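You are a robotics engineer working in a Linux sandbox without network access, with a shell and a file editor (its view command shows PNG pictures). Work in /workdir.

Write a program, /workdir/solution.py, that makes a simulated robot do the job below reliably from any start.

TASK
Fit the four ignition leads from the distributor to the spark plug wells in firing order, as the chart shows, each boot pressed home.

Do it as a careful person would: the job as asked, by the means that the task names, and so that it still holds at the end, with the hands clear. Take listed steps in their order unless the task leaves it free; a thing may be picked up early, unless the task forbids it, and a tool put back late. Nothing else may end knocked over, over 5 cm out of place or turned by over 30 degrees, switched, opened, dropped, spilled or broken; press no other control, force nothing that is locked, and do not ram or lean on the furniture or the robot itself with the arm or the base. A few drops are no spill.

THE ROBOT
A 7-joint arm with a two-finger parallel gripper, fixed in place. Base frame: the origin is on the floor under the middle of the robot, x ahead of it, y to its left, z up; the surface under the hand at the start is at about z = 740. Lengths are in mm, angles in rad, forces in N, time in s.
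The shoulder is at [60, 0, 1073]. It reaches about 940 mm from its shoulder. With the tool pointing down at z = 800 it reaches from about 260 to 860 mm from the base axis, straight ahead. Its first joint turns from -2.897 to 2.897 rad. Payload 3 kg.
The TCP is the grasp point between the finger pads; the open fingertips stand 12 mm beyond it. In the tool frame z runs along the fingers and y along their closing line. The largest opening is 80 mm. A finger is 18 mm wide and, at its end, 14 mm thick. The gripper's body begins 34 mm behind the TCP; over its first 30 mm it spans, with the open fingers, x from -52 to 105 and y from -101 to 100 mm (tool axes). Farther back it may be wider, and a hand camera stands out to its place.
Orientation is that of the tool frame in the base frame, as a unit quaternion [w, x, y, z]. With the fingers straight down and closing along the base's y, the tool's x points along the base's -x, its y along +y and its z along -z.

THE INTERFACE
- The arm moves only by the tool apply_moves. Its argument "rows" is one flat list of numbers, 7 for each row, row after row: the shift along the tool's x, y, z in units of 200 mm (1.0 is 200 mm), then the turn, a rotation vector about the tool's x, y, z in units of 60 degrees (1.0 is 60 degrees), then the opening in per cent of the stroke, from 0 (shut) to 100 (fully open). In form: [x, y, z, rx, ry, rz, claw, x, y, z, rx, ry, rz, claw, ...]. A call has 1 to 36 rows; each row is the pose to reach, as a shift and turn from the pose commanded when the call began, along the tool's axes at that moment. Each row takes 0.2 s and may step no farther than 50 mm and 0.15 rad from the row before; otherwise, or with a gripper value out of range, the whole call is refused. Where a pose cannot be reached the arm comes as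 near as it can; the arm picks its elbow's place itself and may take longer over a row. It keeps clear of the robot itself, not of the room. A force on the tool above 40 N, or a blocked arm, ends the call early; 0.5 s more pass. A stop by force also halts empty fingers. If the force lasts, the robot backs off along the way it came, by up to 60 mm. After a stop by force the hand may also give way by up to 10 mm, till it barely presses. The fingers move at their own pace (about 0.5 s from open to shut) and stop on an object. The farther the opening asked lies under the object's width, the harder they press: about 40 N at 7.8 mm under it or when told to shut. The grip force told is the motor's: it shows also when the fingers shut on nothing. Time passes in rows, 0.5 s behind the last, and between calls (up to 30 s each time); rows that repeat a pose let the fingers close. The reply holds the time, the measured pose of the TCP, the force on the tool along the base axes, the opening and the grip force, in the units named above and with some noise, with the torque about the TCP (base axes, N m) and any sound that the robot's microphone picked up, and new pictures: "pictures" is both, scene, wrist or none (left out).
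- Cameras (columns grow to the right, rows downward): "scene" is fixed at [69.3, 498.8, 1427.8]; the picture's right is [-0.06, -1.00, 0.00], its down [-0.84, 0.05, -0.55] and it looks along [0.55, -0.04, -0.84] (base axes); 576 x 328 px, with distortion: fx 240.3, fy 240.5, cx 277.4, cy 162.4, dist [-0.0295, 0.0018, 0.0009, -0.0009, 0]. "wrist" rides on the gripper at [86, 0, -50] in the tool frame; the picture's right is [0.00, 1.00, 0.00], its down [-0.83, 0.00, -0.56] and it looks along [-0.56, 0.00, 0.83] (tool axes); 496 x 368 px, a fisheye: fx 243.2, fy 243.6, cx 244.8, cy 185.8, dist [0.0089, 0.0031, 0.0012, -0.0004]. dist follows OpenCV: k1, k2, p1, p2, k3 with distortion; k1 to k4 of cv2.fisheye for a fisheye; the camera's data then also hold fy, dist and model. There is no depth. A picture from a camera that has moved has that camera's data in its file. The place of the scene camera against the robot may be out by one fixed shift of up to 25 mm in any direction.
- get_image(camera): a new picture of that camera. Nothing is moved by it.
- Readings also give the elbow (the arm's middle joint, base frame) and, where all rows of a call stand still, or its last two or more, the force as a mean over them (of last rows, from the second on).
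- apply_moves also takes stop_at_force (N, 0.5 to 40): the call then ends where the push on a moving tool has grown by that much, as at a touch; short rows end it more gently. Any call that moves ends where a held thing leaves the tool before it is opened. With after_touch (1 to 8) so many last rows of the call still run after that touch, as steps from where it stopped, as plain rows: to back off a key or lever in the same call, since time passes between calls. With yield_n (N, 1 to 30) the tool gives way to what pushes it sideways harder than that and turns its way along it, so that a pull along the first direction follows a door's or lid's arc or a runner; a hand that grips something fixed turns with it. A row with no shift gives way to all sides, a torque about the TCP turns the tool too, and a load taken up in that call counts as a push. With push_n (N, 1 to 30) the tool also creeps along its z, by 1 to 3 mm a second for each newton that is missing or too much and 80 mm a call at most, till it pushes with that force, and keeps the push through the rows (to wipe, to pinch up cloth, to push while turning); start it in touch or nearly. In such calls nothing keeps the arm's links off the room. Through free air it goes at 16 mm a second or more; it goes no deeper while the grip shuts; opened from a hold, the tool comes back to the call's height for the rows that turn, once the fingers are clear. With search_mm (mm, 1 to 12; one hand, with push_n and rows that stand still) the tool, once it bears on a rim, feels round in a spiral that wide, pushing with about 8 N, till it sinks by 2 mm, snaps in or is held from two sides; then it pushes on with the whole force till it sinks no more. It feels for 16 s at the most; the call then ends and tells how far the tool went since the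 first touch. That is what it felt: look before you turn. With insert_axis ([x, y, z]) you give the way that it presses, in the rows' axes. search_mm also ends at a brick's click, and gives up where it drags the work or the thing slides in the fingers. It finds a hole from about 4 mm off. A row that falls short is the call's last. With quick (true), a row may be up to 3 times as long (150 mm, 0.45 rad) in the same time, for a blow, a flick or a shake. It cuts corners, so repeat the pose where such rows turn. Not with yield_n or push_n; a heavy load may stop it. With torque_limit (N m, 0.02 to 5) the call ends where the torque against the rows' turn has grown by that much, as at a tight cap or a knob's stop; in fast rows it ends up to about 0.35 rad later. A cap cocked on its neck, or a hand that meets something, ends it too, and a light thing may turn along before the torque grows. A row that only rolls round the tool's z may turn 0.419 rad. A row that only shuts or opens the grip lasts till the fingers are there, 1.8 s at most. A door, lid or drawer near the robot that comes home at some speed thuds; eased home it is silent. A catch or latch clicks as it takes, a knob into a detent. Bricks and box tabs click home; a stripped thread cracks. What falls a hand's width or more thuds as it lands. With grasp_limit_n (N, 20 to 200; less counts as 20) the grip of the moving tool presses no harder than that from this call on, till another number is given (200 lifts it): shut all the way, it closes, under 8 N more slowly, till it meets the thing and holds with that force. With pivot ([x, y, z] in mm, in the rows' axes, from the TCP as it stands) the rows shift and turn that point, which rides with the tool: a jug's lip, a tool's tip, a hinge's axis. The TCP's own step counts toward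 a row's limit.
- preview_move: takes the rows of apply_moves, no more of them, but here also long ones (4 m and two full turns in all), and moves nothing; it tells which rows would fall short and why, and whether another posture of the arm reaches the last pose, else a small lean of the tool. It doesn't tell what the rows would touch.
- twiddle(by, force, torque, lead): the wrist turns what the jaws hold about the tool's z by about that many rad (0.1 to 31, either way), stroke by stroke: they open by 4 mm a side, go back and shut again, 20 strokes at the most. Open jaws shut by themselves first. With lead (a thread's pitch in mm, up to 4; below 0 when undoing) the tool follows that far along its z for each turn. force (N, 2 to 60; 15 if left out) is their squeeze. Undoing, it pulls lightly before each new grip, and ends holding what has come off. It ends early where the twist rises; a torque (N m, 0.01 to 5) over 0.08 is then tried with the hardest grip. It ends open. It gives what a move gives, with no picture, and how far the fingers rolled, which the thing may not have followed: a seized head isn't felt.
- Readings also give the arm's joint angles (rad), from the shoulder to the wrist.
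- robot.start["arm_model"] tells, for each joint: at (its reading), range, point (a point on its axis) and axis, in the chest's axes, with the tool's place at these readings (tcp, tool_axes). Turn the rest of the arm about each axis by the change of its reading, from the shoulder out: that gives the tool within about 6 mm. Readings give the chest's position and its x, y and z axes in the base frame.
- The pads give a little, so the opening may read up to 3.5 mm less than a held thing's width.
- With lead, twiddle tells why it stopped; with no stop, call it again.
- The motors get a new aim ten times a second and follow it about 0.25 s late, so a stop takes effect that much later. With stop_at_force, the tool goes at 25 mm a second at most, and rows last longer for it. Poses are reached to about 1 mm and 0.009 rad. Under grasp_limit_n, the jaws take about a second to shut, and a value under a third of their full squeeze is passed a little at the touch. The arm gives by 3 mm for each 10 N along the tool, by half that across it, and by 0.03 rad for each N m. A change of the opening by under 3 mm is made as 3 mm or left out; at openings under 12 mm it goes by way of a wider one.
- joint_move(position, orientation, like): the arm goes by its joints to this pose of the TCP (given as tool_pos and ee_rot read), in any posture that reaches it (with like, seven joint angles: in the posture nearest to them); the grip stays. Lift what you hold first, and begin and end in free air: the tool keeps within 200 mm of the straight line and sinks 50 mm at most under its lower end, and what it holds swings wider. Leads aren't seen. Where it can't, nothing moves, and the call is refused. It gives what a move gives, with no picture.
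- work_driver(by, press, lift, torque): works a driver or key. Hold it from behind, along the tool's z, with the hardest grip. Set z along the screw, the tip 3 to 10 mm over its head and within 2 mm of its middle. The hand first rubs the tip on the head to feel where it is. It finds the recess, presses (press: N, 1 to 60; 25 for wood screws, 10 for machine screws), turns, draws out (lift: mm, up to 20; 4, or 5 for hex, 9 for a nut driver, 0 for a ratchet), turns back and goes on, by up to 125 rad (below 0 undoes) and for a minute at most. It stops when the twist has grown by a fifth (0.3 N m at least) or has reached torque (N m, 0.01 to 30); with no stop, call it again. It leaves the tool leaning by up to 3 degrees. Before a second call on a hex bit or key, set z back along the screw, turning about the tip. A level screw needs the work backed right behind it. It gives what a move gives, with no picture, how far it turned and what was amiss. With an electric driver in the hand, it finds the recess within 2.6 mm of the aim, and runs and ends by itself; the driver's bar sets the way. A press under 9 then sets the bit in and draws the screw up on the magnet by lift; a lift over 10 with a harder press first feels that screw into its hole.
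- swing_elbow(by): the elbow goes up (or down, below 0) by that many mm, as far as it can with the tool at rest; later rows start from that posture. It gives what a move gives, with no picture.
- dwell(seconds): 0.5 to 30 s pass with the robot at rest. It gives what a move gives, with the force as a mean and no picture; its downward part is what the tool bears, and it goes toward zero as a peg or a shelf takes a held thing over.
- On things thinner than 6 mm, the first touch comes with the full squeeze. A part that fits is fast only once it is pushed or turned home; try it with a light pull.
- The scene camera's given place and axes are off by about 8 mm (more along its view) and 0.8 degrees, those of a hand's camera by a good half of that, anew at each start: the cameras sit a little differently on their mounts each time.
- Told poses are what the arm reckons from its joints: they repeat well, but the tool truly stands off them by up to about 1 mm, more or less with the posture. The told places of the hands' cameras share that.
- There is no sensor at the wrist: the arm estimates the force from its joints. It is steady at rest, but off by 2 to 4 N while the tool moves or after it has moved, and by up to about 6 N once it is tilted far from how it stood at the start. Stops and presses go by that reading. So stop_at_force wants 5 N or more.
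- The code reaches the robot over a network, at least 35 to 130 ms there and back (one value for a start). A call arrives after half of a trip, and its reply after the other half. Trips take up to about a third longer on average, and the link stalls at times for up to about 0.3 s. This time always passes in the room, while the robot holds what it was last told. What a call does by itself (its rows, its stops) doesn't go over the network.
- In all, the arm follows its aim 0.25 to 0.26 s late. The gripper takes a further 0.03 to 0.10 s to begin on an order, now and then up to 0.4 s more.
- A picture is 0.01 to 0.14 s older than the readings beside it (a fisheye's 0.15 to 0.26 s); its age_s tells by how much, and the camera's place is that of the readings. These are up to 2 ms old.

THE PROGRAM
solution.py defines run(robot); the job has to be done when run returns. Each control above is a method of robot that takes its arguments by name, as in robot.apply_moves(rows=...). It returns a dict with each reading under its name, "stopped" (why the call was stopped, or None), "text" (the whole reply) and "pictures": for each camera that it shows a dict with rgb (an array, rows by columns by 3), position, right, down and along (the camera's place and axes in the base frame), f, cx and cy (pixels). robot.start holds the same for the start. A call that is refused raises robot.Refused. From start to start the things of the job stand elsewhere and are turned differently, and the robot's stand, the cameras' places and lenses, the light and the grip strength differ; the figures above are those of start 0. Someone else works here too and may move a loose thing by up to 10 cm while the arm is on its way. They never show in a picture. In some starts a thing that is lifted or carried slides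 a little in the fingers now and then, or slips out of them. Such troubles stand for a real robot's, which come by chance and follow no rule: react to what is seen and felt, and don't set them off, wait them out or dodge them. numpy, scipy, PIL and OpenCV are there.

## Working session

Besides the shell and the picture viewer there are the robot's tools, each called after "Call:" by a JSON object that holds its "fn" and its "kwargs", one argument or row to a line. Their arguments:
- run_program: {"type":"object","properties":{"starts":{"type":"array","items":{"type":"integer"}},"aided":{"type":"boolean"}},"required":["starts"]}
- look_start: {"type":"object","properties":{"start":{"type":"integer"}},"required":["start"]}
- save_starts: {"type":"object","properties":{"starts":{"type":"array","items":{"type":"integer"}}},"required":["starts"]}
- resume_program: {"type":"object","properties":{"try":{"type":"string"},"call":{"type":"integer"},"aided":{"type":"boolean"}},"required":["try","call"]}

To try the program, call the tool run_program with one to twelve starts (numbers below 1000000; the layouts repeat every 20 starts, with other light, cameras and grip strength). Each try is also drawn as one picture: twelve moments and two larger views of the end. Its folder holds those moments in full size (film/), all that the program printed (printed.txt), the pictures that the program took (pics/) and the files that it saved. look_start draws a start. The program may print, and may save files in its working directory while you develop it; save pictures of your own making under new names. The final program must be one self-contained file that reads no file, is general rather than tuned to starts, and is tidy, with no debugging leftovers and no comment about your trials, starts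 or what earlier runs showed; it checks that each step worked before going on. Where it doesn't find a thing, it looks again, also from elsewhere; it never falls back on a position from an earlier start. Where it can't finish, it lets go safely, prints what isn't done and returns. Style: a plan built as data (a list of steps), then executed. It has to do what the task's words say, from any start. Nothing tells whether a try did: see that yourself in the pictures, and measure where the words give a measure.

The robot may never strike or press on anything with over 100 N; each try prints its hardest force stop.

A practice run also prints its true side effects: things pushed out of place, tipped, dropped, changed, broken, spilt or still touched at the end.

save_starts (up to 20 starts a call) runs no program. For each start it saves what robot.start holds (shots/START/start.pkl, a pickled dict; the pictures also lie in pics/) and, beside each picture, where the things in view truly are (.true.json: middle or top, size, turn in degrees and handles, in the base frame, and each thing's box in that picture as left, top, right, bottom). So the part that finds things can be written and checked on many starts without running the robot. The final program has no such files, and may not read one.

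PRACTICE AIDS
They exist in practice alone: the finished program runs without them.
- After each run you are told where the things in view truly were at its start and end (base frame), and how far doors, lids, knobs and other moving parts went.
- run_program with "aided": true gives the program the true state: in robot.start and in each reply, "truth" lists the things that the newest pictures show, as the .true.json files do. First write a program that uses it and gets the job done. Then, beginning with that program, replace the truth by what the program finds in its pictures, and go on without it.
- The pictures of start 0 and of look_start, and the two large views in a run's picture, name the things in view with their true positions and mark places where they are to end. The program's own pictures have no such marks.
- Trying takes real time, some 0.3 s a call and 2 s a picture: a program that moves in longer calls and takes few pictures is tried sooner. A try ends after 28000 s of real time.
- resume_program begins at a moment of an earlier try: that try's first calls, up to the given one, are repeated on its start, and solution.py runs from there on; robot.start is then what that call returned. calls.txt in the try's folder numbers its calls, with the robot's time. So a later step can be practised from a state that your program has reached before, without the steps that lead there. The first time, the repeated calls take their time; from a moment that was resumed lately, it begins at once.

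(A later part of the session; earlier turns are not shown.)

```bash
cd /workdir && cat src/g_plan.py
```

```text
# ---------------------------------------------------------------- planning moves

HIGH = 375.0  # a height of the TCP over the table that clears the chart and the fitted leads
GRIP_BACK = 19.0  # the fingers take a boot this far behind its shoulder
APPROACH = 60.0
LEAST_PLAY = 7.0  # the open jaws are at least this much wider than what they take
WELL_ANGLES = (40, 45, -70, -80)  # between fingers and boot: holds that suit both the table and the wells
LIFT_ANGLES = (90, -90, 70, -70, 55, 110, -110, -125, -140)
STANDING_ANGLES = (30, 40, 50, 60, -30, -40, -50, -60, -75)


def stacked(paths):
    return np.array([[pose[0] for pose in path] for path in paths]), np.array([[pose[1] for pose in path] for path in paths])


def held_boot(kind, angle, offset):
    """A boot in the tool frame: at an angle to the fingers, its axis this far toward their tips."""
    axis = np.array([np.sin(angle), 0, np.cos(angle)])
    return Boot(kind, GRIP_BACK * axis - offset * hand_side(axis), axis)


def holds_at(kind, angles):
    return [held_boot(kind, angle * DEG, offset) for angle in angles for offset in ((4, 10) if kind is CABLE else (2, 7.3))]


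def standing_holds(kind):
    """The holds for a boot that stands, each with its price."""
    return {held: 10 * abs(np.arccos(held.axis[2]) - 45 * DEG) for held in holds_at(kind, STANDING_ANGLES)}


def hand_side(axis):
    """The direction, in the tool frame, from a held boot's axis to the hand."""
    return np.sign(axis[0]) * unit([axis[2], 0, -axis[0]])


def way_out(held):
    """The direction, in the tool frame, in which the open hand leaves a boot."""
    return unit(hand_side(held.axis) - UP)


def hang_of(held, side):
    """Where, in the tool frame, a lead's other boot hangs beside a plug boot that is held upright."""
    return 54 * side * np.sign(held.axis[0]) * np.array([0, 1, 0]) - 12 * hand_side(held.axis)


def poses_round(held, boot, step):
    """Tool poses all round a boot's axis in which it would sit in the hand as held does."""
    first, second = across(boot.axis)
    rolls = np.arange(0, 360, step)[:, None] * DEG
    closing = np.cos(rolls) * first + np.sin(rolls) * second
    outer = np.stack(np.broadcast_arrays(boot.axis, closing, np.cross(boot.axis, closing)), -1)
    axes = outer @ np.array([held.axis, [0, 1, 0], np.cross(held.axis, [0, 1, 0])])
    return boot.shoulder - axes @ held.shoulder, axes


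def aligned(axes, held, boot):
    """The tool pose, turned least from these axes, that puts the held boot where this boot is."""
    axes = turn(swing(axes @ held.axis, boot.axis)) @ axes
    return boot.shoulder - axes @ held.shoulder, axes


def swept(distance, places, axes, parts, way):
    """The clearance at these poses and at three more along a way from each."""
    return np.array([clearance(distance, places + share * way, axes, parts) for share in (0, 0.25, 0.6, 1)])


def at_height(place, height):
    return np.append(place[:2], height)


def shortfall(gap, wanted):
    return np.maximum(wanted - gap, 0)


@dataclass
class Option:
    """One way to hold a boot at one end of a move."""
    held: Boot
    pose: tuple
    cost: float
    opening: float = 0

    @property
    def ready(self):
        """The pose from which the open hand comes in."""
        return self.pose[0] + APPROACH * self.pose[1] @ way_out(self.held), self.pose[1]

    @property
    def hover(self):
        """The pose with the boot's tip just over its seat."""
        return self.pose[0] + UP * (self.held.kind.tip_length + 14), self.pose[1]

    def is_like(self, other):
        return self.held is other.held and np.sum(self.pose[1] * other.pose[1]) > 2.95 and norm(self.pose[0] - other.pose[0]) < 40


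@dataclass
class Move:
    """A planned path of the hand with the hold that it has on a boot, and the posture to begin it in."""
    held: Boot
    path: list
    cost: float
    opening: float = 0
    joints: np.ndarray = None
    landing: np.ndarray = None


class Planner:
    def __init__(self, arm, room):
        self.arm, self.room, self.kinematics = arm, room, arm.kinematics

    def within_reach(self, options, limit=500):
        """The cheapest options that the arm reaches, dearer where it has to strain."""
        options = sorted(options, key=lambda option: option.cost)[:limit]
        if not options:
            return []
        _, ease = self.kinematics.postures(*stacked([[option.pose] for option in options]), STANCES[:5])
        return [replace(option, cost=option.cost + 30 * shortfall(room, 0.3)) for option, room in zip(options, ease) if room > 0.08]

    def grasps(self, lead, boot, holds):
        """The ways to take a boot in these holds, which are given with a price each."""
        room = self.room
        fingers, body = hand_balls(2 * boot.kind.radius + LEAST_PLAY)
        hand, shutting = np.concatenate([fingers, body]), np.concatenate([fingers, hand_balls(0)[0]])
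        cable = lead.cable_balls()
        boots, others, own = room.boot_distance(but=boot), room.cable_distance(but=lead), ball_distance([cable])
        stray = ball_distance([cable[norm(np.cross(cable[:, :3] - boot.shoulder, boot.axis)) > 9]])
        options = []
        for held, price in holds.items():
            places, axes = poses_round(held, boot, 7.5)
            way = APPROACH * axes @ way_out(held)
            body_gap, finger_gap = (swept(room.solid_distance, places, axes, part, way).min(0) for part in (body, fingers))
            free = (body_gap > 3) & (finger_gap > 0.8)
            places, axes, way = places[free], axes[free], way[free]
            spare = np.clip(swept(boots, places, axes, fingers, way).min(0) - 2, 0, 3)
            cost = (price + norm(held.at(-GRIP_BACK)) / 2 + shortfall(body_gap[free], 8) + 5 * shortfall(finger_gap[free], 2.5)
                    + 8 * shortfall(swept(boots, places, axes, hand, way).min(0), 3) + shortfall(spare, 3)
                    + 1.5 * shortfall(swept(own, places, axes, hand, way), 3).sum(0)
                    + 0.3 * shortfall(swept(others, places, axes, body, way), 5).sum(0)
                    + sum(6 * shortfall(clearance(distance, places, axes, shutting), 2) for distance in (boots, others, stray))
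                    + sum((norm(places - missed[0]) < 25) * (15 + 30 * (axes[..., 2] @ missed[1][:, 2] > 0.8)) for missed in room.missed))
            options += [Option(held, pose, total, 2 * (boot.kind.radius + more) + LEAST_PLAY)
                        for *pose, total, more in zip(places, axes, cost, spare)]
        return self.within_reach(options)

    def seatings(self, seat, holds, lead=None, boot=None):
        """The ways to hold a boot, in these holds, as it goes down into its seat."""
        room = self.room
        fingers, body = hand_balls(2 * seat.kind.radius + 6)
        hand = np.concatenate([fingers, body])
        boots, cables = room.boot_distance(but=boot), room.cable_distance(but=lead)
        options = []
        for held in holds:
            places, axes = poses_round(held, seat, 7.5)
            way = 40 * axes @ way_out(held)
            gap = clearance(room.solid_distance, places, axes, body)
            cost = (shortfall(gap, 15) + shortfall(clearance(room.solid_distance, places + way, axes, body), 5) / 4
                    + 8 * shortfall(clearance(boots, places, axes, hand), 4)
                    + 0.25 * shortfall(swept(cables, places, axes, hand, 110 * UP), 8).sum(0))
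            options += [Option(held, pose, price) for *pose, price, free in zip(places, axes, cost, gap > 4) if free]
        return self.within_reach(options)

    def through(self, *poses):
        """A path through these poses with knots close together."""
        path = [poses[0]]
        for start, goal in zip(poses, poses[1:]):
            length = norm(goal[0] - start[0]) / 35 + norm(rotvec_of(start[1].T @ goal[1])) / 0.25
            path += self.kinematics.arc(start, goal, np.linspace(0, 1, int(length) + 2)[1:])
        return path

    def workable(self, moves):
        """Those moves that the arm can go through, each with its posture, the best first."""
        if not moves:
            return []
        longest = max(len(move.path) for move in moves)
        places, axes = stacked([move.path + move.path[-1:] * (longest - len(move.path)) for move in moves])
        for move, *path, posture, ease in zip(moves, places, axes, *self.kinematics.postures(places, axes)):
            free = clearance(self.room.solid_distance, *path, hand_balls(0)[1]).min() > 3
            move.joints = posture
            move.cost += 60 * shortfall(ease, 0.3) if ease > 0.08 and free else np.inf
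        return sorted((move for move in moves if np.isfinite(move.cost)), key=lambda move: move.cost)

    def aloft(self, pose):
        """A pose high over this one, with the fingers down, and drawn toward the engine if it is far out."""
        place, axes = pose
        way = np.linspace(place, self.room.engine.world([0, -90, 0]), 30)
        near = np.append(norm((way - self.kinematics.shoulder)[:-1, :2]) < 660, True)
        return at_height(way[near.argmax()], self.room.table + HIGH), turn(swing(axes[:, 2], -UP)) @ axes

    def pickups(self, lead, boot, holds):
        """Moves that lift a loose lead by a boot."""
        grasps = sorted(self.grasps(lead, boot, holds), key=lambda grasp: grasp.cost)[:16]
        return self.workable([Move(grasp.held, [grasp.ready] + self.through(grasp.pose, grasp.hover, self.aloft(grasp.pose)),
                                   grasp.cost, grasp.opening) for grasp in grasps])

    def layings(self, held, start):
        """Moves that lay a lifted lead on a free part of the table, where it is easy to take."""
        room, shoulder, moves = self.room, self.kinematics.shoulder, []
        cases = lattice(span(-600, 600, 25), span(-250, 200, 25), span(-50, 50, 25) * DEG)
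        spots = room.engine.world(cases * [1, 1, 0]) + (held.kind.radius + 1 - COVER_HEIGHT) * UP
        frames = np.column_stack([spots, azimuth_of(spots - shoulder) + cases[:, 2]])
        lead_area = placed(frames, lattice((-45, 0, 45), span(-30, 190, 44), [0]))
        hand_area = placed(frames, lattice((-105, 0, 105), span(-20, 140, 40), [45]))
        others = np.minimum(room.boot_distance()(lead_area), room.cable_distance()(lead_area))
        cost = (np.abs(norm((spots - shoulder)[:, :2]) - 500) / 8 + 8 * np.abs(cases[:, 2]) + norm((spots - start)[:, :2]) / 20
                + shortfall(room.table_margin(lead_area).min(1), 45) + shortfall(others, 25).sum(1) / 8
                + shortfall(room.solid_distance(hand_area).min(1), 20)
                + shortfall(room.engine_distance(lead_area).min(1), 20) / 2)
        for index in np.argsort(cost)[:30]:
            places, axes = poses_round(held, Boot(held.kind, spots[index], -level(frames[index, 3])), 90)
            upper = (axes @ hand_side(held.axis))[:, 2].argmax()
            end = Option(held, (places[upper], axes[upper]), cost[index])
            moves.append(Move(held, self.through(self.aloft(end.pose), end.hover) + [end.pose], end.cost))
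        return self.workable(moves)

    def standing_places(self, seat):
        """Places where a lead's free boot can stand beside this seat, on the cover or off its ends, and the cost of each."""
        room = self.room
        on_top = lattice(span(-150, 150, 4), span(-36, 36, 4), [0])
        local = np.concatenate([on_top, lattice((-188, 188), span(-28, 28, 4), [-58])])
        spots = room.engine.world(local)
        apart = norm((spots - seat.shoulder)[:, :2]) - 10 * (local[:, 2] < 0)
        column = spots[:, None] + span(30, 180, 30)[:, None] * UP
        others = ball_distance([boot.balls() for lead in room.leads for boot in lead.boots.values()])
        cost = (shortfall(apart, 48) + shortfall(58, apart) / 2 + 0.7 * shortfall(others(spots + 20 * UP), 32)
                + 0.15 * shortfall(room.cable_distance()(column), 20).sum(1) + 0.1 * np.abs(local[:, 1] + 8)
                + 0.3 * shortfall(norm(local[:, None] - WELLS).min(1), 14))
        cost[:len(on_top)] += 0.6 * shortfall(([158, 45] - np.abs(on_top[:, :2])).min(1), 26)
        return spots[cost < cost.min() + 25], cost[cost < cost.min() + 25]

    def landings(self, seat, holds, side):
        """Ways to seat a plug boot, each with a place for the other boot, which hangs to this side of it."""
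        spots, costs = self.standing_places(seat)
        options = []
        for seating in self.seatings(seat, holds):
            twist = wrap(azimuth_of(spots - seat.shoulder) - azimuth_of(seating.pose[1] @ hang_of(seating.held, side)))
            cost = costs + 20 * shortfall(0.2, np.abs(twist))
            options.append((Option(seating.held, seating.pose, seating.cost + cost.min()), spots[cost.argmin()]))
        return sorted(options, key=lambda pair: pair[0].cost)

    def deliveries(self, seat, holds, side, start):
        """Moves that bring a lifted plug boot down in front of the other leads to its well, and set its other boot down."""
        engine, moves = self.room.engine, []
        gate = at_height(engine.world([np.clip(engine.local(start)[0], -230, 230), -50, 0]), start[2])
        for seating, spot in self.landings(seat, holds, side):
            held, (end, axes) = seating.held, seating.pose
            if sum(move.held is held for move in moves) < 12:
                over = spot - axes @ (held.tip + hang_of(held, side))
                before = over - 45 * engine.axes[:, 1]
                bearings = azimuth_of(np.array([start, gate, end]) - self.kinematics.shoulder)
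                first, second = turn(np.outer(bearings[:2] - bearings[2], UP)) @ axes
                descent = (before, start[2]), (before, end[2] + 190), (over, end[2] + 125), (over, seating.hover[0][2])
                path = self.through((start, turn(swing(first[:, 2], -UP)) @ first), (gate, second),
                                    *((at_height(*knot), axes) for knot in descent), seating.hover)
                moves.append(Move(held, path + [seating.pose], seating.cost, landing=spot))
        return self.workable(moves)

    def well_holds(self, seat, side):
        """The holds in which a plug boot can go into this well, each with its price."""
        moves = self.deliveries(seat, holds_at(PLUG, WELL_ANGLES), side, self.room.engine.world([0, -30, HIGH - COVER_HEIGHT]))
        return {move.held: move.cost - moves[0].cost + 8 * (move.held.axis[0] < 0) for move in reversed(moves)}

    def liftings(self, lead, well_holds):
        """Moves that lift a loose lead, the best first: in a hold for the well or, at a price, in any other."""
        moves = self.pickups(lead, lead.boots[PLUG], well_holds) if PLUG in lead.boots else []
        for boot in [*lead.boots.values(), *lead.cable_pieces()]:
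            price = {PLUG: 35, PIN: 50, CABLE: 80}[boot.kind]
            if all(move.cost > price + 10 for move in moves):
                moves += self.pickups(lead, boot, {held: price + 5 * abs(held.axis[2]) for held in holds_at(boot.kind, LIFT_ANGLES)})
        return sorted(moves, key=lambda move: move.cost)

    def tethered_paths(self, grasp, seating, anchor, sweep, upright):
        """Ways of a boot to its seat, each with a price: round its anchor by this sweep, as high as its cable lets it."""
        (start, start_axes), (end, end_axes) = grasp.pose, seating.pose
        top = 55 + max([end[2]] + [lead.line[:, 2].max() for lead in self.room.leads if anchor not in lead.boots.values()])
        first, chord = ((place - anchor.tail) * [1, 1, 0] for place in (start, end))
        for detour, beyond in product((0, 70, -70), (0, 45)):
            via = 0.7 * chord + detour * unit(np.cross(UP, chord))
            angles = azimuth_of(first) + span(0.25, 0.75, 0.25) * (sweep + wrap(azimuth_of(via) - azimuth_of(chord)))
            track = np.array([first, *max(norm(first), 60) * level(angles), via, chord + beyond * end_axes @ hand_side(grasp.held.axis)])
            progress = np.cumsum(np.append(0, norm(np.diff(track, axis=0)) / 100 + np.abs(wrap(np.diff(azimuth_of(track))))))
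            rises = np.minimum(235 * np.sqrt(np.maximum(1 - (norm(track) / 275) ** 2, 0.07)), top - anchor.tail[2])
            turns = [turn(upright * swing(axes[:, 2], -UP)) @ axes
                     for _, axes in self.kinematics.arc(grasp.pose, seating.pose, progress / progress[-1])]
            way = self.through(grasp.pose, (start + 40 * UP, start_axes), *zip(anchor.tail + track + rises[:, None] * UP, turns),
                               (seating.hover[0] + 20 * UP, end_axes), seating.hover)
            yield [grasp.ready, *way, seating.pose], (abs(detour) + beyond) / 25 + 2 * upright

    def winding(self, options, anchor):
        """For each option: the wrist's heading, and how far round from straight ahead the cable's fixed end lies."""
        places, axes = (array[:, 0] for array in stacked([[option.pose] for option in options]))
        bearing, _, _, heading = self.kinematics.polar(places, axes).T[:4]
        facing = bearing + heading + np.pi * (options[0].held.axis[0] < 0)
        return facing, wrap(azimuth_of(anchor.tail - places) - facing)

    def pairings(self, grasps, seatings, anchor):
        """The best pairs of a grasp and a seating in one hold, each with its cost and its sweep round the anchor.

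        It costs more where the cable has to go round the hand or is left twisted.
        """
        (facing, aside), (end_facing, end_aside) = self.winding(grasps, anchor), self.winding(seatings, anchor)
        sweep = wrap((end_facing + end_aside)[None] - (facing + aside)[:, None])
        sweep = np.array([sweep, sweep - 2 * np.pi * np.sign(sweep)])
        spin = end_facing[None] - facing[:, None]
        cost = (np.add.outer([option.cost for option in grasps], [option.cost for option in seatings])
                + 25 * (shortfall(1.3, np.abs(aside))[:, None] + shortfall(1.3, np.abs(aside[:, None] + sweep - spin)))
                + 3 * np.abs(spin - 2 * sweep))
        cost += dev_bias(self, grasps[0].held, sweep)  # DEV
        return [(cost[way, i, j], grasps[i], seatings[j], sweep[way, i, j]) for way, i, j in np.argwhere(cost < cost.min() + 40)]

    def transfers(self, lead, boot, seat, anchor):
        """Moves that take a boot to its seat while the lead's other boot, the anchor, is seated."""
        holds = standing_holds(boot.kind)
        grasps = self.grasps(lead, boot, holds)
        seatings = self.seatings(seat, {grasp.held: None for grasp in grasps}, lead, boot)
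        note("   options", len(grasps), min([g.cost for g in grasps] + [999]), len(seatings), min([g.cost for g in seatings] + [999]))  # DEV
        pairs = []
        for held in holds:
            starts, ends = ([option for option in options if option.held is held] for options in (grasps, seatings))
            chosen = []
            for pair in sorted(self.pairings(starts, ends, anchor), key=lambda pair: pair[0]) if starts and ends else ():
                if len(chosen) < 10 and not any(pair[1].is_like(other[1]) and pair[2].is_like(other[2]) for other in chosen):
                    chosen.append(pair)
            pairs += chosen
        boots, cables = self.room.boot_distance(but=boot), self.room.cable_distance(but=lead)
        moves = []
        for (cost, grasp, end, sweep), upright in product(sorted(pairs, key=lambda pair: pair[0])[:60], (0, 1)):
            parts = np.concatenate([*hand_balls(2 * boot.kind.radius), grasp.held.balls()])
            ways = []
            for path, price in self.tethered_paths(grasp, end, anchor, sweep, upright):
                places, axes = (array[0] for array in stacked([path[2:-1]]))
                price += sum(weight * shortfall(clearance(distance, places, axes, parts), 3).sum()
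                             for distance, weight in ((boots, 3), (cables, 0.2)))
                ways.append(Move(grasp.held, path, cost + price, grasp.opening))
            moves.append(min(ways, key=lambda move: move.cost))
        return self.workable(moves)

    def pressings(self, lead, boot, seat):
        """Moves that take a boot that stands in its seat's mouth and press it down."""
        grasps = sorted(self.grasps(lead, boot, standing_holds(boot.kind)), key=lambda grasp: grasp.cost)[:60]
        return self.workable([Move(grasp.held, [grasp.ready, grasp.pose, aligned(grasp.pose[1], grasp.held, seat)],
                                   grasp.cost, grasp.opening) for grasp in grasps])

    def route_gap(self, route):
        """The least gap between anything and the hand, its load or the forearm, on straight ways between postures."""
        joints = np.concatenate([np.linspace(a, b, 4 + int(np.abs(b - a).max() / 0.04)) for a, b in zip(route, route[1:])])
        places, axes, points, _ = self.kinematics.forward(joints)
        distance = self.room.any_distance()
        hand = np.concatenate(hand_balls(self.arm.opening))
        to_column = norm((carried(places, axes, hand) - self.kinematics.shoulder)[..., :2]) - hand[:, 3] - 110
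        over_load = places[:, 2].min() - self.room.table - HIGH + 50 if self.arm.holding else np.inf
        return min(clearance(distance, places, axes, hand).min(), to_column.min(), over_load,
                   distance(np.linspace(points[:, 3], points[:, 5], 5)).min() - 75)

    def routes(self, goal):
        """Ways through free air to a posture, as lists of postures, the best first."""
        kinematics, start = self.kinematics, self.arm.joints
        ends = np.array([start, goal])
        places, axes, _, _ = kinematics.forward(ends)
        bearing, reach, _, heading = kinematics.polar(places, axes).T[:4]
        above = kinematics.shoulder * [1, 1, 0] + np.clip(reach, 400, 660)[:, None] * level(bearing)
        above[:, 2] = np.maximum(places[:, 2], self.room.table + HIGH)
        raised = kinematics.solve(above, axes, ends)[0]
        plain = kinematics.postures(above[:, None] + 30 * UP, lean(bearing + np.clip(heading, -1.6, 3.1), 0)[:, None], STANCES[:1])[0]
        routes = [[goal], [raised[1], goal], [raised[0], goal], [*raised, goal], [raised[0], *plain, raised[1], goal]]
        way = stacked([kinematics.arc(*zip(above, axes), (0.25, 0.5, 0.75))])
        between, error = kinematics.solve(way[0][0], way[1][0], np.linspace(*raised, 5)[1:-1])
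        if kinematics.ease(between, error).min() > 0.05:
            routes.append([raised[0], *between, raised[1], goal])
        wanted = min(30, self.route_gap([start, start]) - 2, self.route_gap([goal, goal]) - 2)
        return sorted(routes, key=lambda route: shortfall(self.route_gap([start] + route), wanted) + 0.1 * len(route))

    def viewpoints(self, target, eye, axes=None):
        """Poses, each with its posture, that show a target from as near to this eye point as may be."""
        bearing = azimuth_of(eye - self.kinematics.shoulder)
        angles = lattice(span(-100, 180, 20) * DEG, span(-50, 30, 10) * DEG) if axes is None else np.zeros((1, 2))
        axes = lean(bearing + angles[:, 0], angles[:, 1:]) if axes is None else axes[None]
        shifts = lattice((0, -50, -100, -160, -230, 60, 130), (0, 40, 90, 150, -50)) @ np.array([level(bearing), UP])
        eyes, axes = np.repeat(eye + shifts, len(axes), 0), np.tile(axes, (len(shifts), 1, 1))
        places = eyes - axes @ CAMERA_PLACE
        askew = np.arccos(np.clip(np.sum(unit(target - eyes) * (axes @ CAMERA_SIGHT), 1), -1, 1))
        cost = np.add.outer(norm(shifts) / 100, np.abs(angles + [0, 0.3]) @ [0.2, 0.2]).ravel() + 3 * askew ** 2
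        cost += shortfall(clearance(self.room.any_distance(), places, axes, np.concatenate(hand_balls(80))), 25)
        cost += shortfall(norm((places - 150 * axes[..., 2] - self.kinematics.shoulder)[:, :2]), 290) / 20
        for batch in np.array_split(np.argsort(cost), 1 + len(cost) // 60):
            joints, ease = self.kinematics.postures(places[batch, None], axes[batch, None], STANCES[:3])
            for index, posture in zip(batch[ease > 0.15], joints[ease > 0.15]):
                if cost[index] < 8:
                    yield (places[index], axes[index]), posture
```

```bash
cd /workdir && cat src/g_touch.py src/h1_hand.py src/i_job.py
```

```text
# ---------------------------------------------------------------- feeling for a seat's mouth

PLAY = 0.7  # between a tip and the wall of its hole
ROUNDING = 3.0  # the radius of a tip's edge
DAB_DEPTH = 9.0


def bell(x):
    """A bell curve with long tails."""
    return (1 + x * x / 3) ** -2


def sinking(kind, offsets, slopes):
    """How far the middle of a tip sinks under a hole's rim, so far off its middle and leaning so along x."""
    hole, flat = kind.tip_radius + PLAY, kind.tip_radius - ROUNDING
    rim = hole * level(span(0, 345, 15) * DEG)[:, :2] - offsets[:, None]
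    beyond = norm(rim) - kind.tip_radius
    edge = ROUNDING - np.sqrt(ROUNDING ** 2 - np.clip(beyond + ROUNDING, 0, ROUNDING) ** 2)
    wall = np.maximum(beyond, 0) / np.maximum(slopes[:, None] * unit(rim)[..., 0], 0.02)
    on_face = np.hypot(offsets[:, 0] + flat * np.sign(slopes), offsets[:, 1]) > hole
    on_rim = (edge + wall - rim[..., 0] * slopes[:, None]).min(1)
    return np.where(on_face, -flat * np.abs(slopes), np.minimum(on_rim, DAB_DEPTH))


class Hunch:
    """The odds of how a boot truly sits in the hand: its tip ahead, aside and along, and its lean."""

    def __init__(self, held, seat):
        self.held, self.seat = held, seat
        self.directions = np.array([-hand_side(held.axis), [0, 1, 0]])
        self.ticks = span(-18, 18, 0.3), span(-3.6, 3.6, 0.3), span(-21, 21, 3) * DEG, span(-7, 14, 0.35)
        ahead, aside, leaning, along = np.meshgrid(*self.ticks, indexing="ij", sparse=True)
        lever = GRIP_BACK + held.kind.tip_length
        slide = along + lever * leaning ** 2 / 2
        self.odds = ((bell(leaning / 0.03) + 0.05 * bell(leaning / 0.15)) * bell((ahead + lever * leaning) / 1.5)
                     * bell(aside / 0.6) * (bell(slide / 1.2) + 0.02 * bell(slide / 8)))

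    def best(self):
        """The boot in the tool frame as it most likely sits."""
        odds = ndimage.gaussian_filter(self.odds, (1.5, 1.5, 0, 0))
        row, column = np.unravel_index(odds.sum((2, 3)).argmax(), odds.shape[:2])
        leaning = np.average(self.ticks[2], weights=odds[row, column].sum(1))
        along = np.average(self.ticks[3], weights=odds[row, column].sum(0))
        tip = self.held.tip + np.array([self.ticks[0][row], self.ticks[1][column]]) @ self.directions + along * self.held.axis
        axis = unit(self.held.axis - np.tan(leaning) * self.directions[0])
        return Boot(self.held.kind, tip - self.held.kind.tip_length * axis, axis)

    def learn(self, pose):
        """Take in that the tip met something with the hand in this pose."""
        boot, directions = self.held.out_of(pose), self.directions @ pose[1].T
        flat = unit(directions * [1, 1, 0])
        cases = lattice(*self.ticks[:3])
        tips = boot.tip + cases[:, :2] @ directions - self.seat.shoulder
        sunk = sinking(boot.kind, tips @ flat.T, np.tan(cases[:, 2] - np.arcsin(boot.axis @ flat[0])))[:, None]
        spread = 0.2 + 0.15 * np.maximum(sunk, 0)
        self.odds *= (bell((tips[:, 2:] - self.ticks[3] + sunk) / spread) / spread + 0.002).reshape(self.odds.shape)
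        self.odds /= self.odds.sum()


# ---------------------------------------------------------------- handling

PRESS_FORCE = 28.0
ARM_GIVE = 0.2  # mm for each newton


class Hand:
    """Carries out planned moves, and feels boots into their seats."""

    def __init__(self, arm, room):
        self.arm, self.room, self.planner = arm, room, Planner(arm, room)
        self.held = held_boot(PLUG, np.pi / 2, 0)  # the boot last taken, in the tool frame
        self.random = np.random.default_rng(0)
        self.repeating = False
        self.engaged = False  # whether the fingers are round a boot

    def variation(self, count):
        """Random numbers by which a repeated attempt differs from the first."""
        return self.random.normal(size=count) * self.repeating

    def reach(self, pose, joints):
        """Go through free air to a pose, in this posture."""
        arm = self.arm
        for skip in range(4):
            route = [arm.joints] + self.planner.routes(joints)[skip]
            stops = np.concatenate([arm.kinematics.stops(start, goal) for start, goal in zip(route, route[1:])])
            poses = list(zip(*arm.kinematics.forward(stops)[:2]))[:-1] + [pose]
            with suppress(arm.robot.Refused):
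                for stop, posture in zip(poses, stops):
                    arm.swing_to(stop, posture)
                return
            note("   refused", posture)  # DEV
        raise Trouble("the arm found no way")

    def begin(self, moves):
        """Go to the start of the best of these moves that the arm can go through, and give that move."""
        costs = np.array([move.cost for move in moves]) + 4 * self.variation(len(moves))
        for index in np.argsort(costs)[:6]:
            note_plan(self, moves[index])  # DEV
            self.reach(moves[index].path[0], moves[index].joints)
            if self.arm.can_follow(moves[index].path):
                return moves[index]
        raise Trouble("the arm has no way to do it")

    def take(self, moves, loose=False):
        """Begin one of these moves and close the fingers on its boot; gives that move."""
        arm = self.arm
        arm.set_jaws(36)
        move = self.begin(moves)
        grasp = move.path[1]
        boot = move.held.out_of(grasp)
        if loose and boot.kind is not CABLE:
            match = Sight([arm.photo()], self.room.engine).boot_match(boot.kind, boot.row[None])[0]
            note("   ready", match)  # DEV
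            if match < 0.3:
                raise Trouble(f"the {boot.kind.name} is no longer where it was")
        self.room.missed.append(grasp)
        self.engaged = True
        arm.set_jaws(move.opening)
        arm.follow([grasp], step=4, stop_at_force=12)
        arm.photo()  # DEV
        if norm(arm.pose[0] - grasp[0]) > 5:
            raise Trouble("something is in the fingers' way")
        arm.set_jaws(0)
        if not boot.kind.radius - 1 < arm.width < 2 * boot.kind.radius + 1.5:
            arm.set_jaws(move.opening)
            raise Trouble(f"the fingers did not close on the {boot.kind.name} alone")
        self.room.missed.clear()
        self.held = boot.into(arm.pose)
        self.held.shoulder[1], self.held.axis = 0, unit(self.held.axis * [1, 0, 1])
        return move

    def carry(self, path):
        self.arm.travel(path, step=20, swivel=0.1, rest=2)
        if not self.arm.holding:
            raise Trouble("the lead slipped out of the fingers")

    def dab(self, seat, axes, aside=0):
        """Lower the held boot's tip into a seat's mouth, or so far beside it; False if it meets something."""
        arm = self.arm
        home, axes = aligned(axes, self.held, seat)
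        rim = home + seat.kind.tip_length * UP + aside * axes[:, 1]
        rise = max(seat.shoulder[2] + (12 if aside else 3.5) - self.held.out_of(arm.pose).tip[2], 0)
        above = arm.pose[0] + rise * UP
        free = arm.follow([(above, arm.pose[1]), (at_height(rim, max(above[2], rim[2] + 3.5)), axes), (rim - DAB_DEPTH * UP, axes)],
                          step=2, swivel=0.04, stop_at_force=10)
        if not arm.holding:
            raise Trouble("the lead slipped out of the fingers")
        return free

    def find_mouth(self, seat):
        """Dab where the seat's mouth most likely is, and learn from each touch, till the tip sinks in.

        Now and then a dab beside the mouth tells whether the boot has slid along the fingers.
        """
        arm, hunch, axes = self.arm, Hunch(self.held, seat), self.arm.pose[1]
        arm.photo(); note_truth("held", self.held.out_of(arm.pose))  # DEV
        for count in range(24):
            aside = seat.kind.tip_radius + 3.5 if count % 10 == 2 else 0
            free = self.dab(seat, axes, aside)
            note("  try", (hunch.held.out_of(arm.pose).tip - seat.shoulder) @ np.array([np.cross(axes[:, 1], UP), axes[:, 1], UP]).T)  # DEV
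            if not aside and (free or self.held.out_of(arm.pose).tip[2] < seat.shoulder[2] - 6):
                return
            if not free:
                hunch.learn(arm.pose)
                self.held = hunch.best()
        raise Trouble("the boot found no way in")

    def press(self, seat, axes, wobble):
        """Press the held boot down, rocking it by this angle so that it doesn't jam; gives the height left."""
        arm = self.arm
        home, axes = aligned(axes, self.held, seat)
        pivot, phases = seat.at(0.3 * seat.kind.tip_length), np.arange(34)[:, None] * 60 * DEG
        rocks = turn(wobble * (np.sin(phases) * axes[:, 1] + np.cos(phases) * np.cross(axes[:, 1], UP) / 2))
        rises = np.linspace(arm.pose[0][2] - home[2] - 2, -10, len(rocks))[:, None]
        places = pivot + np.einsum("nij,nj->ni", rocks, home + np.maximum(rises, 0) * UP - pivot)
        free = clearance(self.room.solid_distance, places, rocks @ axes, hand_balls(0)[1]) > 1.5
        places += np.minimum(rises, 0) * UP - 2 * axes[2, 2] * axes[:, 2] * [1, 1, 0]  # the arm gives most along the tool
        if free.any():
            arm.follow(list(zip(places[free], rocks[free] @ axes)), step=10, stop_at_force=PRESS_FORCE)
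        note("  press", self.held.out_of(arm.pose).shoulder - seat.shoulder, arm.heard["snap"], arm.force)  # DEV
        return arm.pose[0][2] - home[2]

    def press_home(self, seat, hold):
        """Press an entered boot till it snaps; True if it does. One that jams is let loose to right itself."""
        arm, snaps, axes = self.arm, self.arm.heard["snap"], self.arm.pose[1]
        for count, wobble in enumerate((1.5, 3, 2, 4.5, 3)):
            left = self.press(seat, axes, wobble * DEG)
            if arm.force[2] > 8:
                arm.follow([(arm.pose[0] + ARM_GIVE * arm.force, arm.pose[1])])
            if arm.heard["snap"] == snaps and (count or left < -2):
                arm.set_jaws(2 * seat.kind.radius + 5)
                self.held, standing = hold, seat.raised(np.clip(left, 5, seat.kind.tip_length))
                arm.follow([aligned(axes, hold, standing)], step=3, swivel=0.05, stop_at_force=10)
                arm.set_jaws(0)
            if arm.heard["snap"] > snaps or not arm.holding:
                break
        return arm.heard["snap"] > snaps

    def let_go(self):
        """Open the fingers and draw them off the boot."""
        arm = self.arm
        arm.set_jaws(max(arm.opening, 2 * self.held.kind.radius + 8))
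        place, axes = arm.pose
        hand = np.concatenate(hand_balls(arm.opening))
        inward = unit(arm.kinematics.shoulder - place)
        ways = unit([axes @ way_out(self.held), -axes[:, 2], UP - axes[:, 2], inward - axes[:, 2], UP, UP + inward])
        self.engaged = False
        for length, way in product((75, 40), ways):
            end = place + length * way
            if clearance(self.room.solid_distance, end[None], axes[None], hand)[0] > 5 and arm.can_follow([(end, axes)]):
                return arm.travel([(end, axes)], step=15, rest=1)

    def lay_down(self):
        """Lift the held lead clear and lay it on a free part of the table."""
        arm, planner = self.arm, self.planner
        place, axes = arm.pose
        self.carry(planner.through(arm.pose, (at_height(place, max(place[2], self.room.table + 200)), axes), planner.aloft(arm.pose)))
        move = self.begin(planner.layings(self.held, place))
        self.carry(move.path[:-1])
        arm.follow(move.path[-1:], step=4, stop_at_force=8)
        self.let_go()

    def put_back(self, move):
        """Take the held boot back along a move to where it was picked up."""
        place, axes = self.arm.pose
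        passed = 2 + np.argmin([norm(pose[0] - place) for pose in move.path[2:-1]])
        self.carry([(place + 15 * UP, axes)] + move.path[passed:1:-1])
        self.arm.follow([move.path[1]], step=4, stop_at_force=8)


# ---------------------------------------------------------------- the job

ATTEMPTS = 9


class Job:
    def __init__(self, robot):
        self.arm, self.room = Arm(robot), Room()
        self.hand = Hand(self.arm, self.room)
        self.scout, self.planner = Scout(self.hand), self.hand.planner
        self.put_down = None  # how to be rid of what is held, should its step fail

    def fetch(self, seat):
        """Lift a loose lead by its plug boot in a hold for this well; one that lies badly is laid out first."""
        room, hand, planner = self.room, self.hand, self.planner
        holds = cache(partial(planner.well_holds, seat))
        self.put_down = hand.lay_down
        for _ in range(3):
            views = self.scout.survey_table()
            choices = [(lead, move) for lead in room.loose for move in planner.liftings(lead, holds(lead.side))[:1]]
            note("  choices", [(round(move.cost), round(room.burial(lead))) for lead, move in choices])  # DEV
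            if not choices:
                raise Trouble("no lead can be taken")
            lead, move = min(choices, key=lambda choice: choice[1].cost + room.burial(choice[0]))
            self.scout.study(lead, move.path[1][0], views)
            move = hand.take(planner.liftings(lead, holds(lead.side)), loose=True)
            room.loose.remove(lead)
            hand.carry(move.path[2:])
            if move.held in holds(lead.side):
                return lead
            self.arm.photo("scene"); note_hang(self.arm)  # DEV
            hand.lay_down()
        raise Trouble("no lead comes to lie well")

    def bring_lead(self, number):
        """Put a loose lead's plug boot into its well, with the other boot standing on the cover beside it."""
        hand, seat = self.hand, self.room.seats[number, PLUG]
        side = self.fetch(seat).side
        move = hand.begin(self.planner.deliveries(seat, [hand.held], side, self.arm.pose[0]))
        dev_carry(self, move)  # DEV
        hand.carry(move.path[:-1])
        hand.find_mouth(seat)
        self.room.fitted[number] = Lead({PIN: Boot(PIN, move.landing + PIN.tip_length * UP, -UP)}, None)
        self.finish(number, PLUG, move)

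    def move_free_end(self, number, kind):
        """Take the free boot of a lead whose other boot is seated, and put it into its seat."""
        hand, lead, seat = self.hand, self.room.fitted[number], self.room.seats[number, kind]
        boot, anchor = lead.boots.get(kind), lead.boots[other_kind(kind)]
        moves = self.planner.transfers(lead, boot, seat, anchor) if boot and lead.grasps[kind] < 4 else []
        if not moves or moves[0].cost > (200 if boot.tip[2] > self.room.engine.origin[2] - 5 else 80):
            return self.take_out(number, anchor)
        lead.grasps[kind] += 1
        move = hand.take(moves)
        self.put_down = partial(hand.put_back, move)
        hand.carry(move.path[2:-1])
        self.arm.photo("scene")  # DEV
        hand.find_mouth(seat)
        self.finish(number, kind, move)

    def take_out(self, number, anchor):
        """Pull a lead whose free end can't be got at out of its seat, and lay it out on the table anew."""
        hand = self.hand
        self.put_down = None
        place, axes = hand.take(self.planner.pickups(self.room.fitted[number], anchor, standing_holds(anchor.kind))).path[1]
        self.arm.travel([(place + (anchor.kind.tip_length + 5) * UP, axes)], step=3)
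        del self.room.fitted[number]
        self.put_down = hand.lay_down
        hand.lay_down()

    def press_again(self, number):
        """Press those boots of a lead that stand in their seats but are not home."""
        room, lead = self.room, self.room.fitted[number]
        for kind, boot in lead.boots.items():
            if room.is_entered(number, kind) and not room.is_home(number, kind):
                lead.grasps[kind] += 1
                self.finish(number, kind, self.hand.take(self.planner.pressings(lead, boot, room.seats[number, kind])))

    def finish(self, number, kind, move):
        """Press the held boot, which has entered its seat, home and let it go."""
        lead, seat = self.room.fitted[number], self.room.seats[number, kind]
        self.put_down = None
        if not self.room.is_entered(number, kind):
            lead.line = arch(seat, lead.boots[other_kind(kind)])
        lead.boots[kind] = seat.raised(HOME_WITHIN)
        if self.hand.press_home(seat, move.held):
            lead.boots[kind] = seat
        self.hand.let_go()

    def seat_boot(self, number, kind):
        """See to it that one boot of the lead with this place in the firing order is home."""
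        room = self.room
        if number in room.fitted:
            self.scout.watch_leads()
        if number not in room.fitted:
            self.bring_lead(number)
        elif room.is_entered(number, kind) or not room.is_home(number, other_kind(kind)):
            self.press_again(number)
        else:
            self.move_free_end(number, kind)
        if not room.is_home(number, kind):
            raise Trouble("the boot is not home yet")

    def check_boots(self):
        self.scout.watch_leads()
        for key in self.room.seats:
            if not self.room.is_home(*key):
                self.seat_boot(*key)
                raise Trouble("a boot had come loose")

    def stand_clear(self):
        kinematics = self.arm.kinematics
        bearing = azimuth_of(self.room.engine.origin - kinematics.shoulder)
        pose = at_height(kinematics.shoulder + 380 * level(bearing), self.room.table + HIGH + 60), lean(bearing, 0)
        self.hand.reach(pose, kinematics.postures(*stacked([[pose]]))[0][0])

    def recover(self):
        """Put down what is held and get the fingers clear."""
        with suppress(Trouble, self.arm.robot.Refused):
            if self.arm.holding and self.put_down:
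                self.put_down()
        with suppress(Trouble, self.arm.robot.Refused):
            if self.hand.engaged:
                self.hand.let_go()

    def attempt(self, step):
        """Carry out a step, again and a little differently where it goes wrong; True if it worked."""
        for count in range(ATTEMPTS):
            self.hand.repeating = count > 0
            TAG[0] = step.goal; note("STEP", step.goal, count, self.arm.reading["t"])  # DEV
            try:
                step.action(*step.arguments)
                return True
            except (Trouble, self.arm.robot.Refused) as trouble:
                print(f"{step.goal}: {trouble}")
                note("  TROUBLE", trouble); self.arm.photo(); self.arm.photo("scene")  # DEV
                self.recover()
        return False


@dataclass
class Step:
    goal: str
    action: Callable
    arguments: tuple = ()


def make_plan(job):
    plan = [Step("find the engine", job.scout.find_engine),
            Step("measure the wells and towers", job.scout.measure_engine),
            Step("read the chart", job.scout.read_wiring)]
    for number, ordinal in enumerate(("first", "second", "third", "fourth")):
        plan += [Step(f"seat the {ordinal} lead's {kind.name}", job.seat_boot, (number, kind)) for kind in (PLUG, PIN)]
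    return plan + [Step("check all boots", job.check_boots), Step("stand clear", job.stand_clear)]


def run(robot):
    job = Job(robot)
    plan = make_plan(job)
    for index, step in enumerate(plan):
        if not job.attempt(step):
            print("Not done:", "; ".join(left.goal for left in plan[index:]))
            return
    print("All four leads are fitted.")
```

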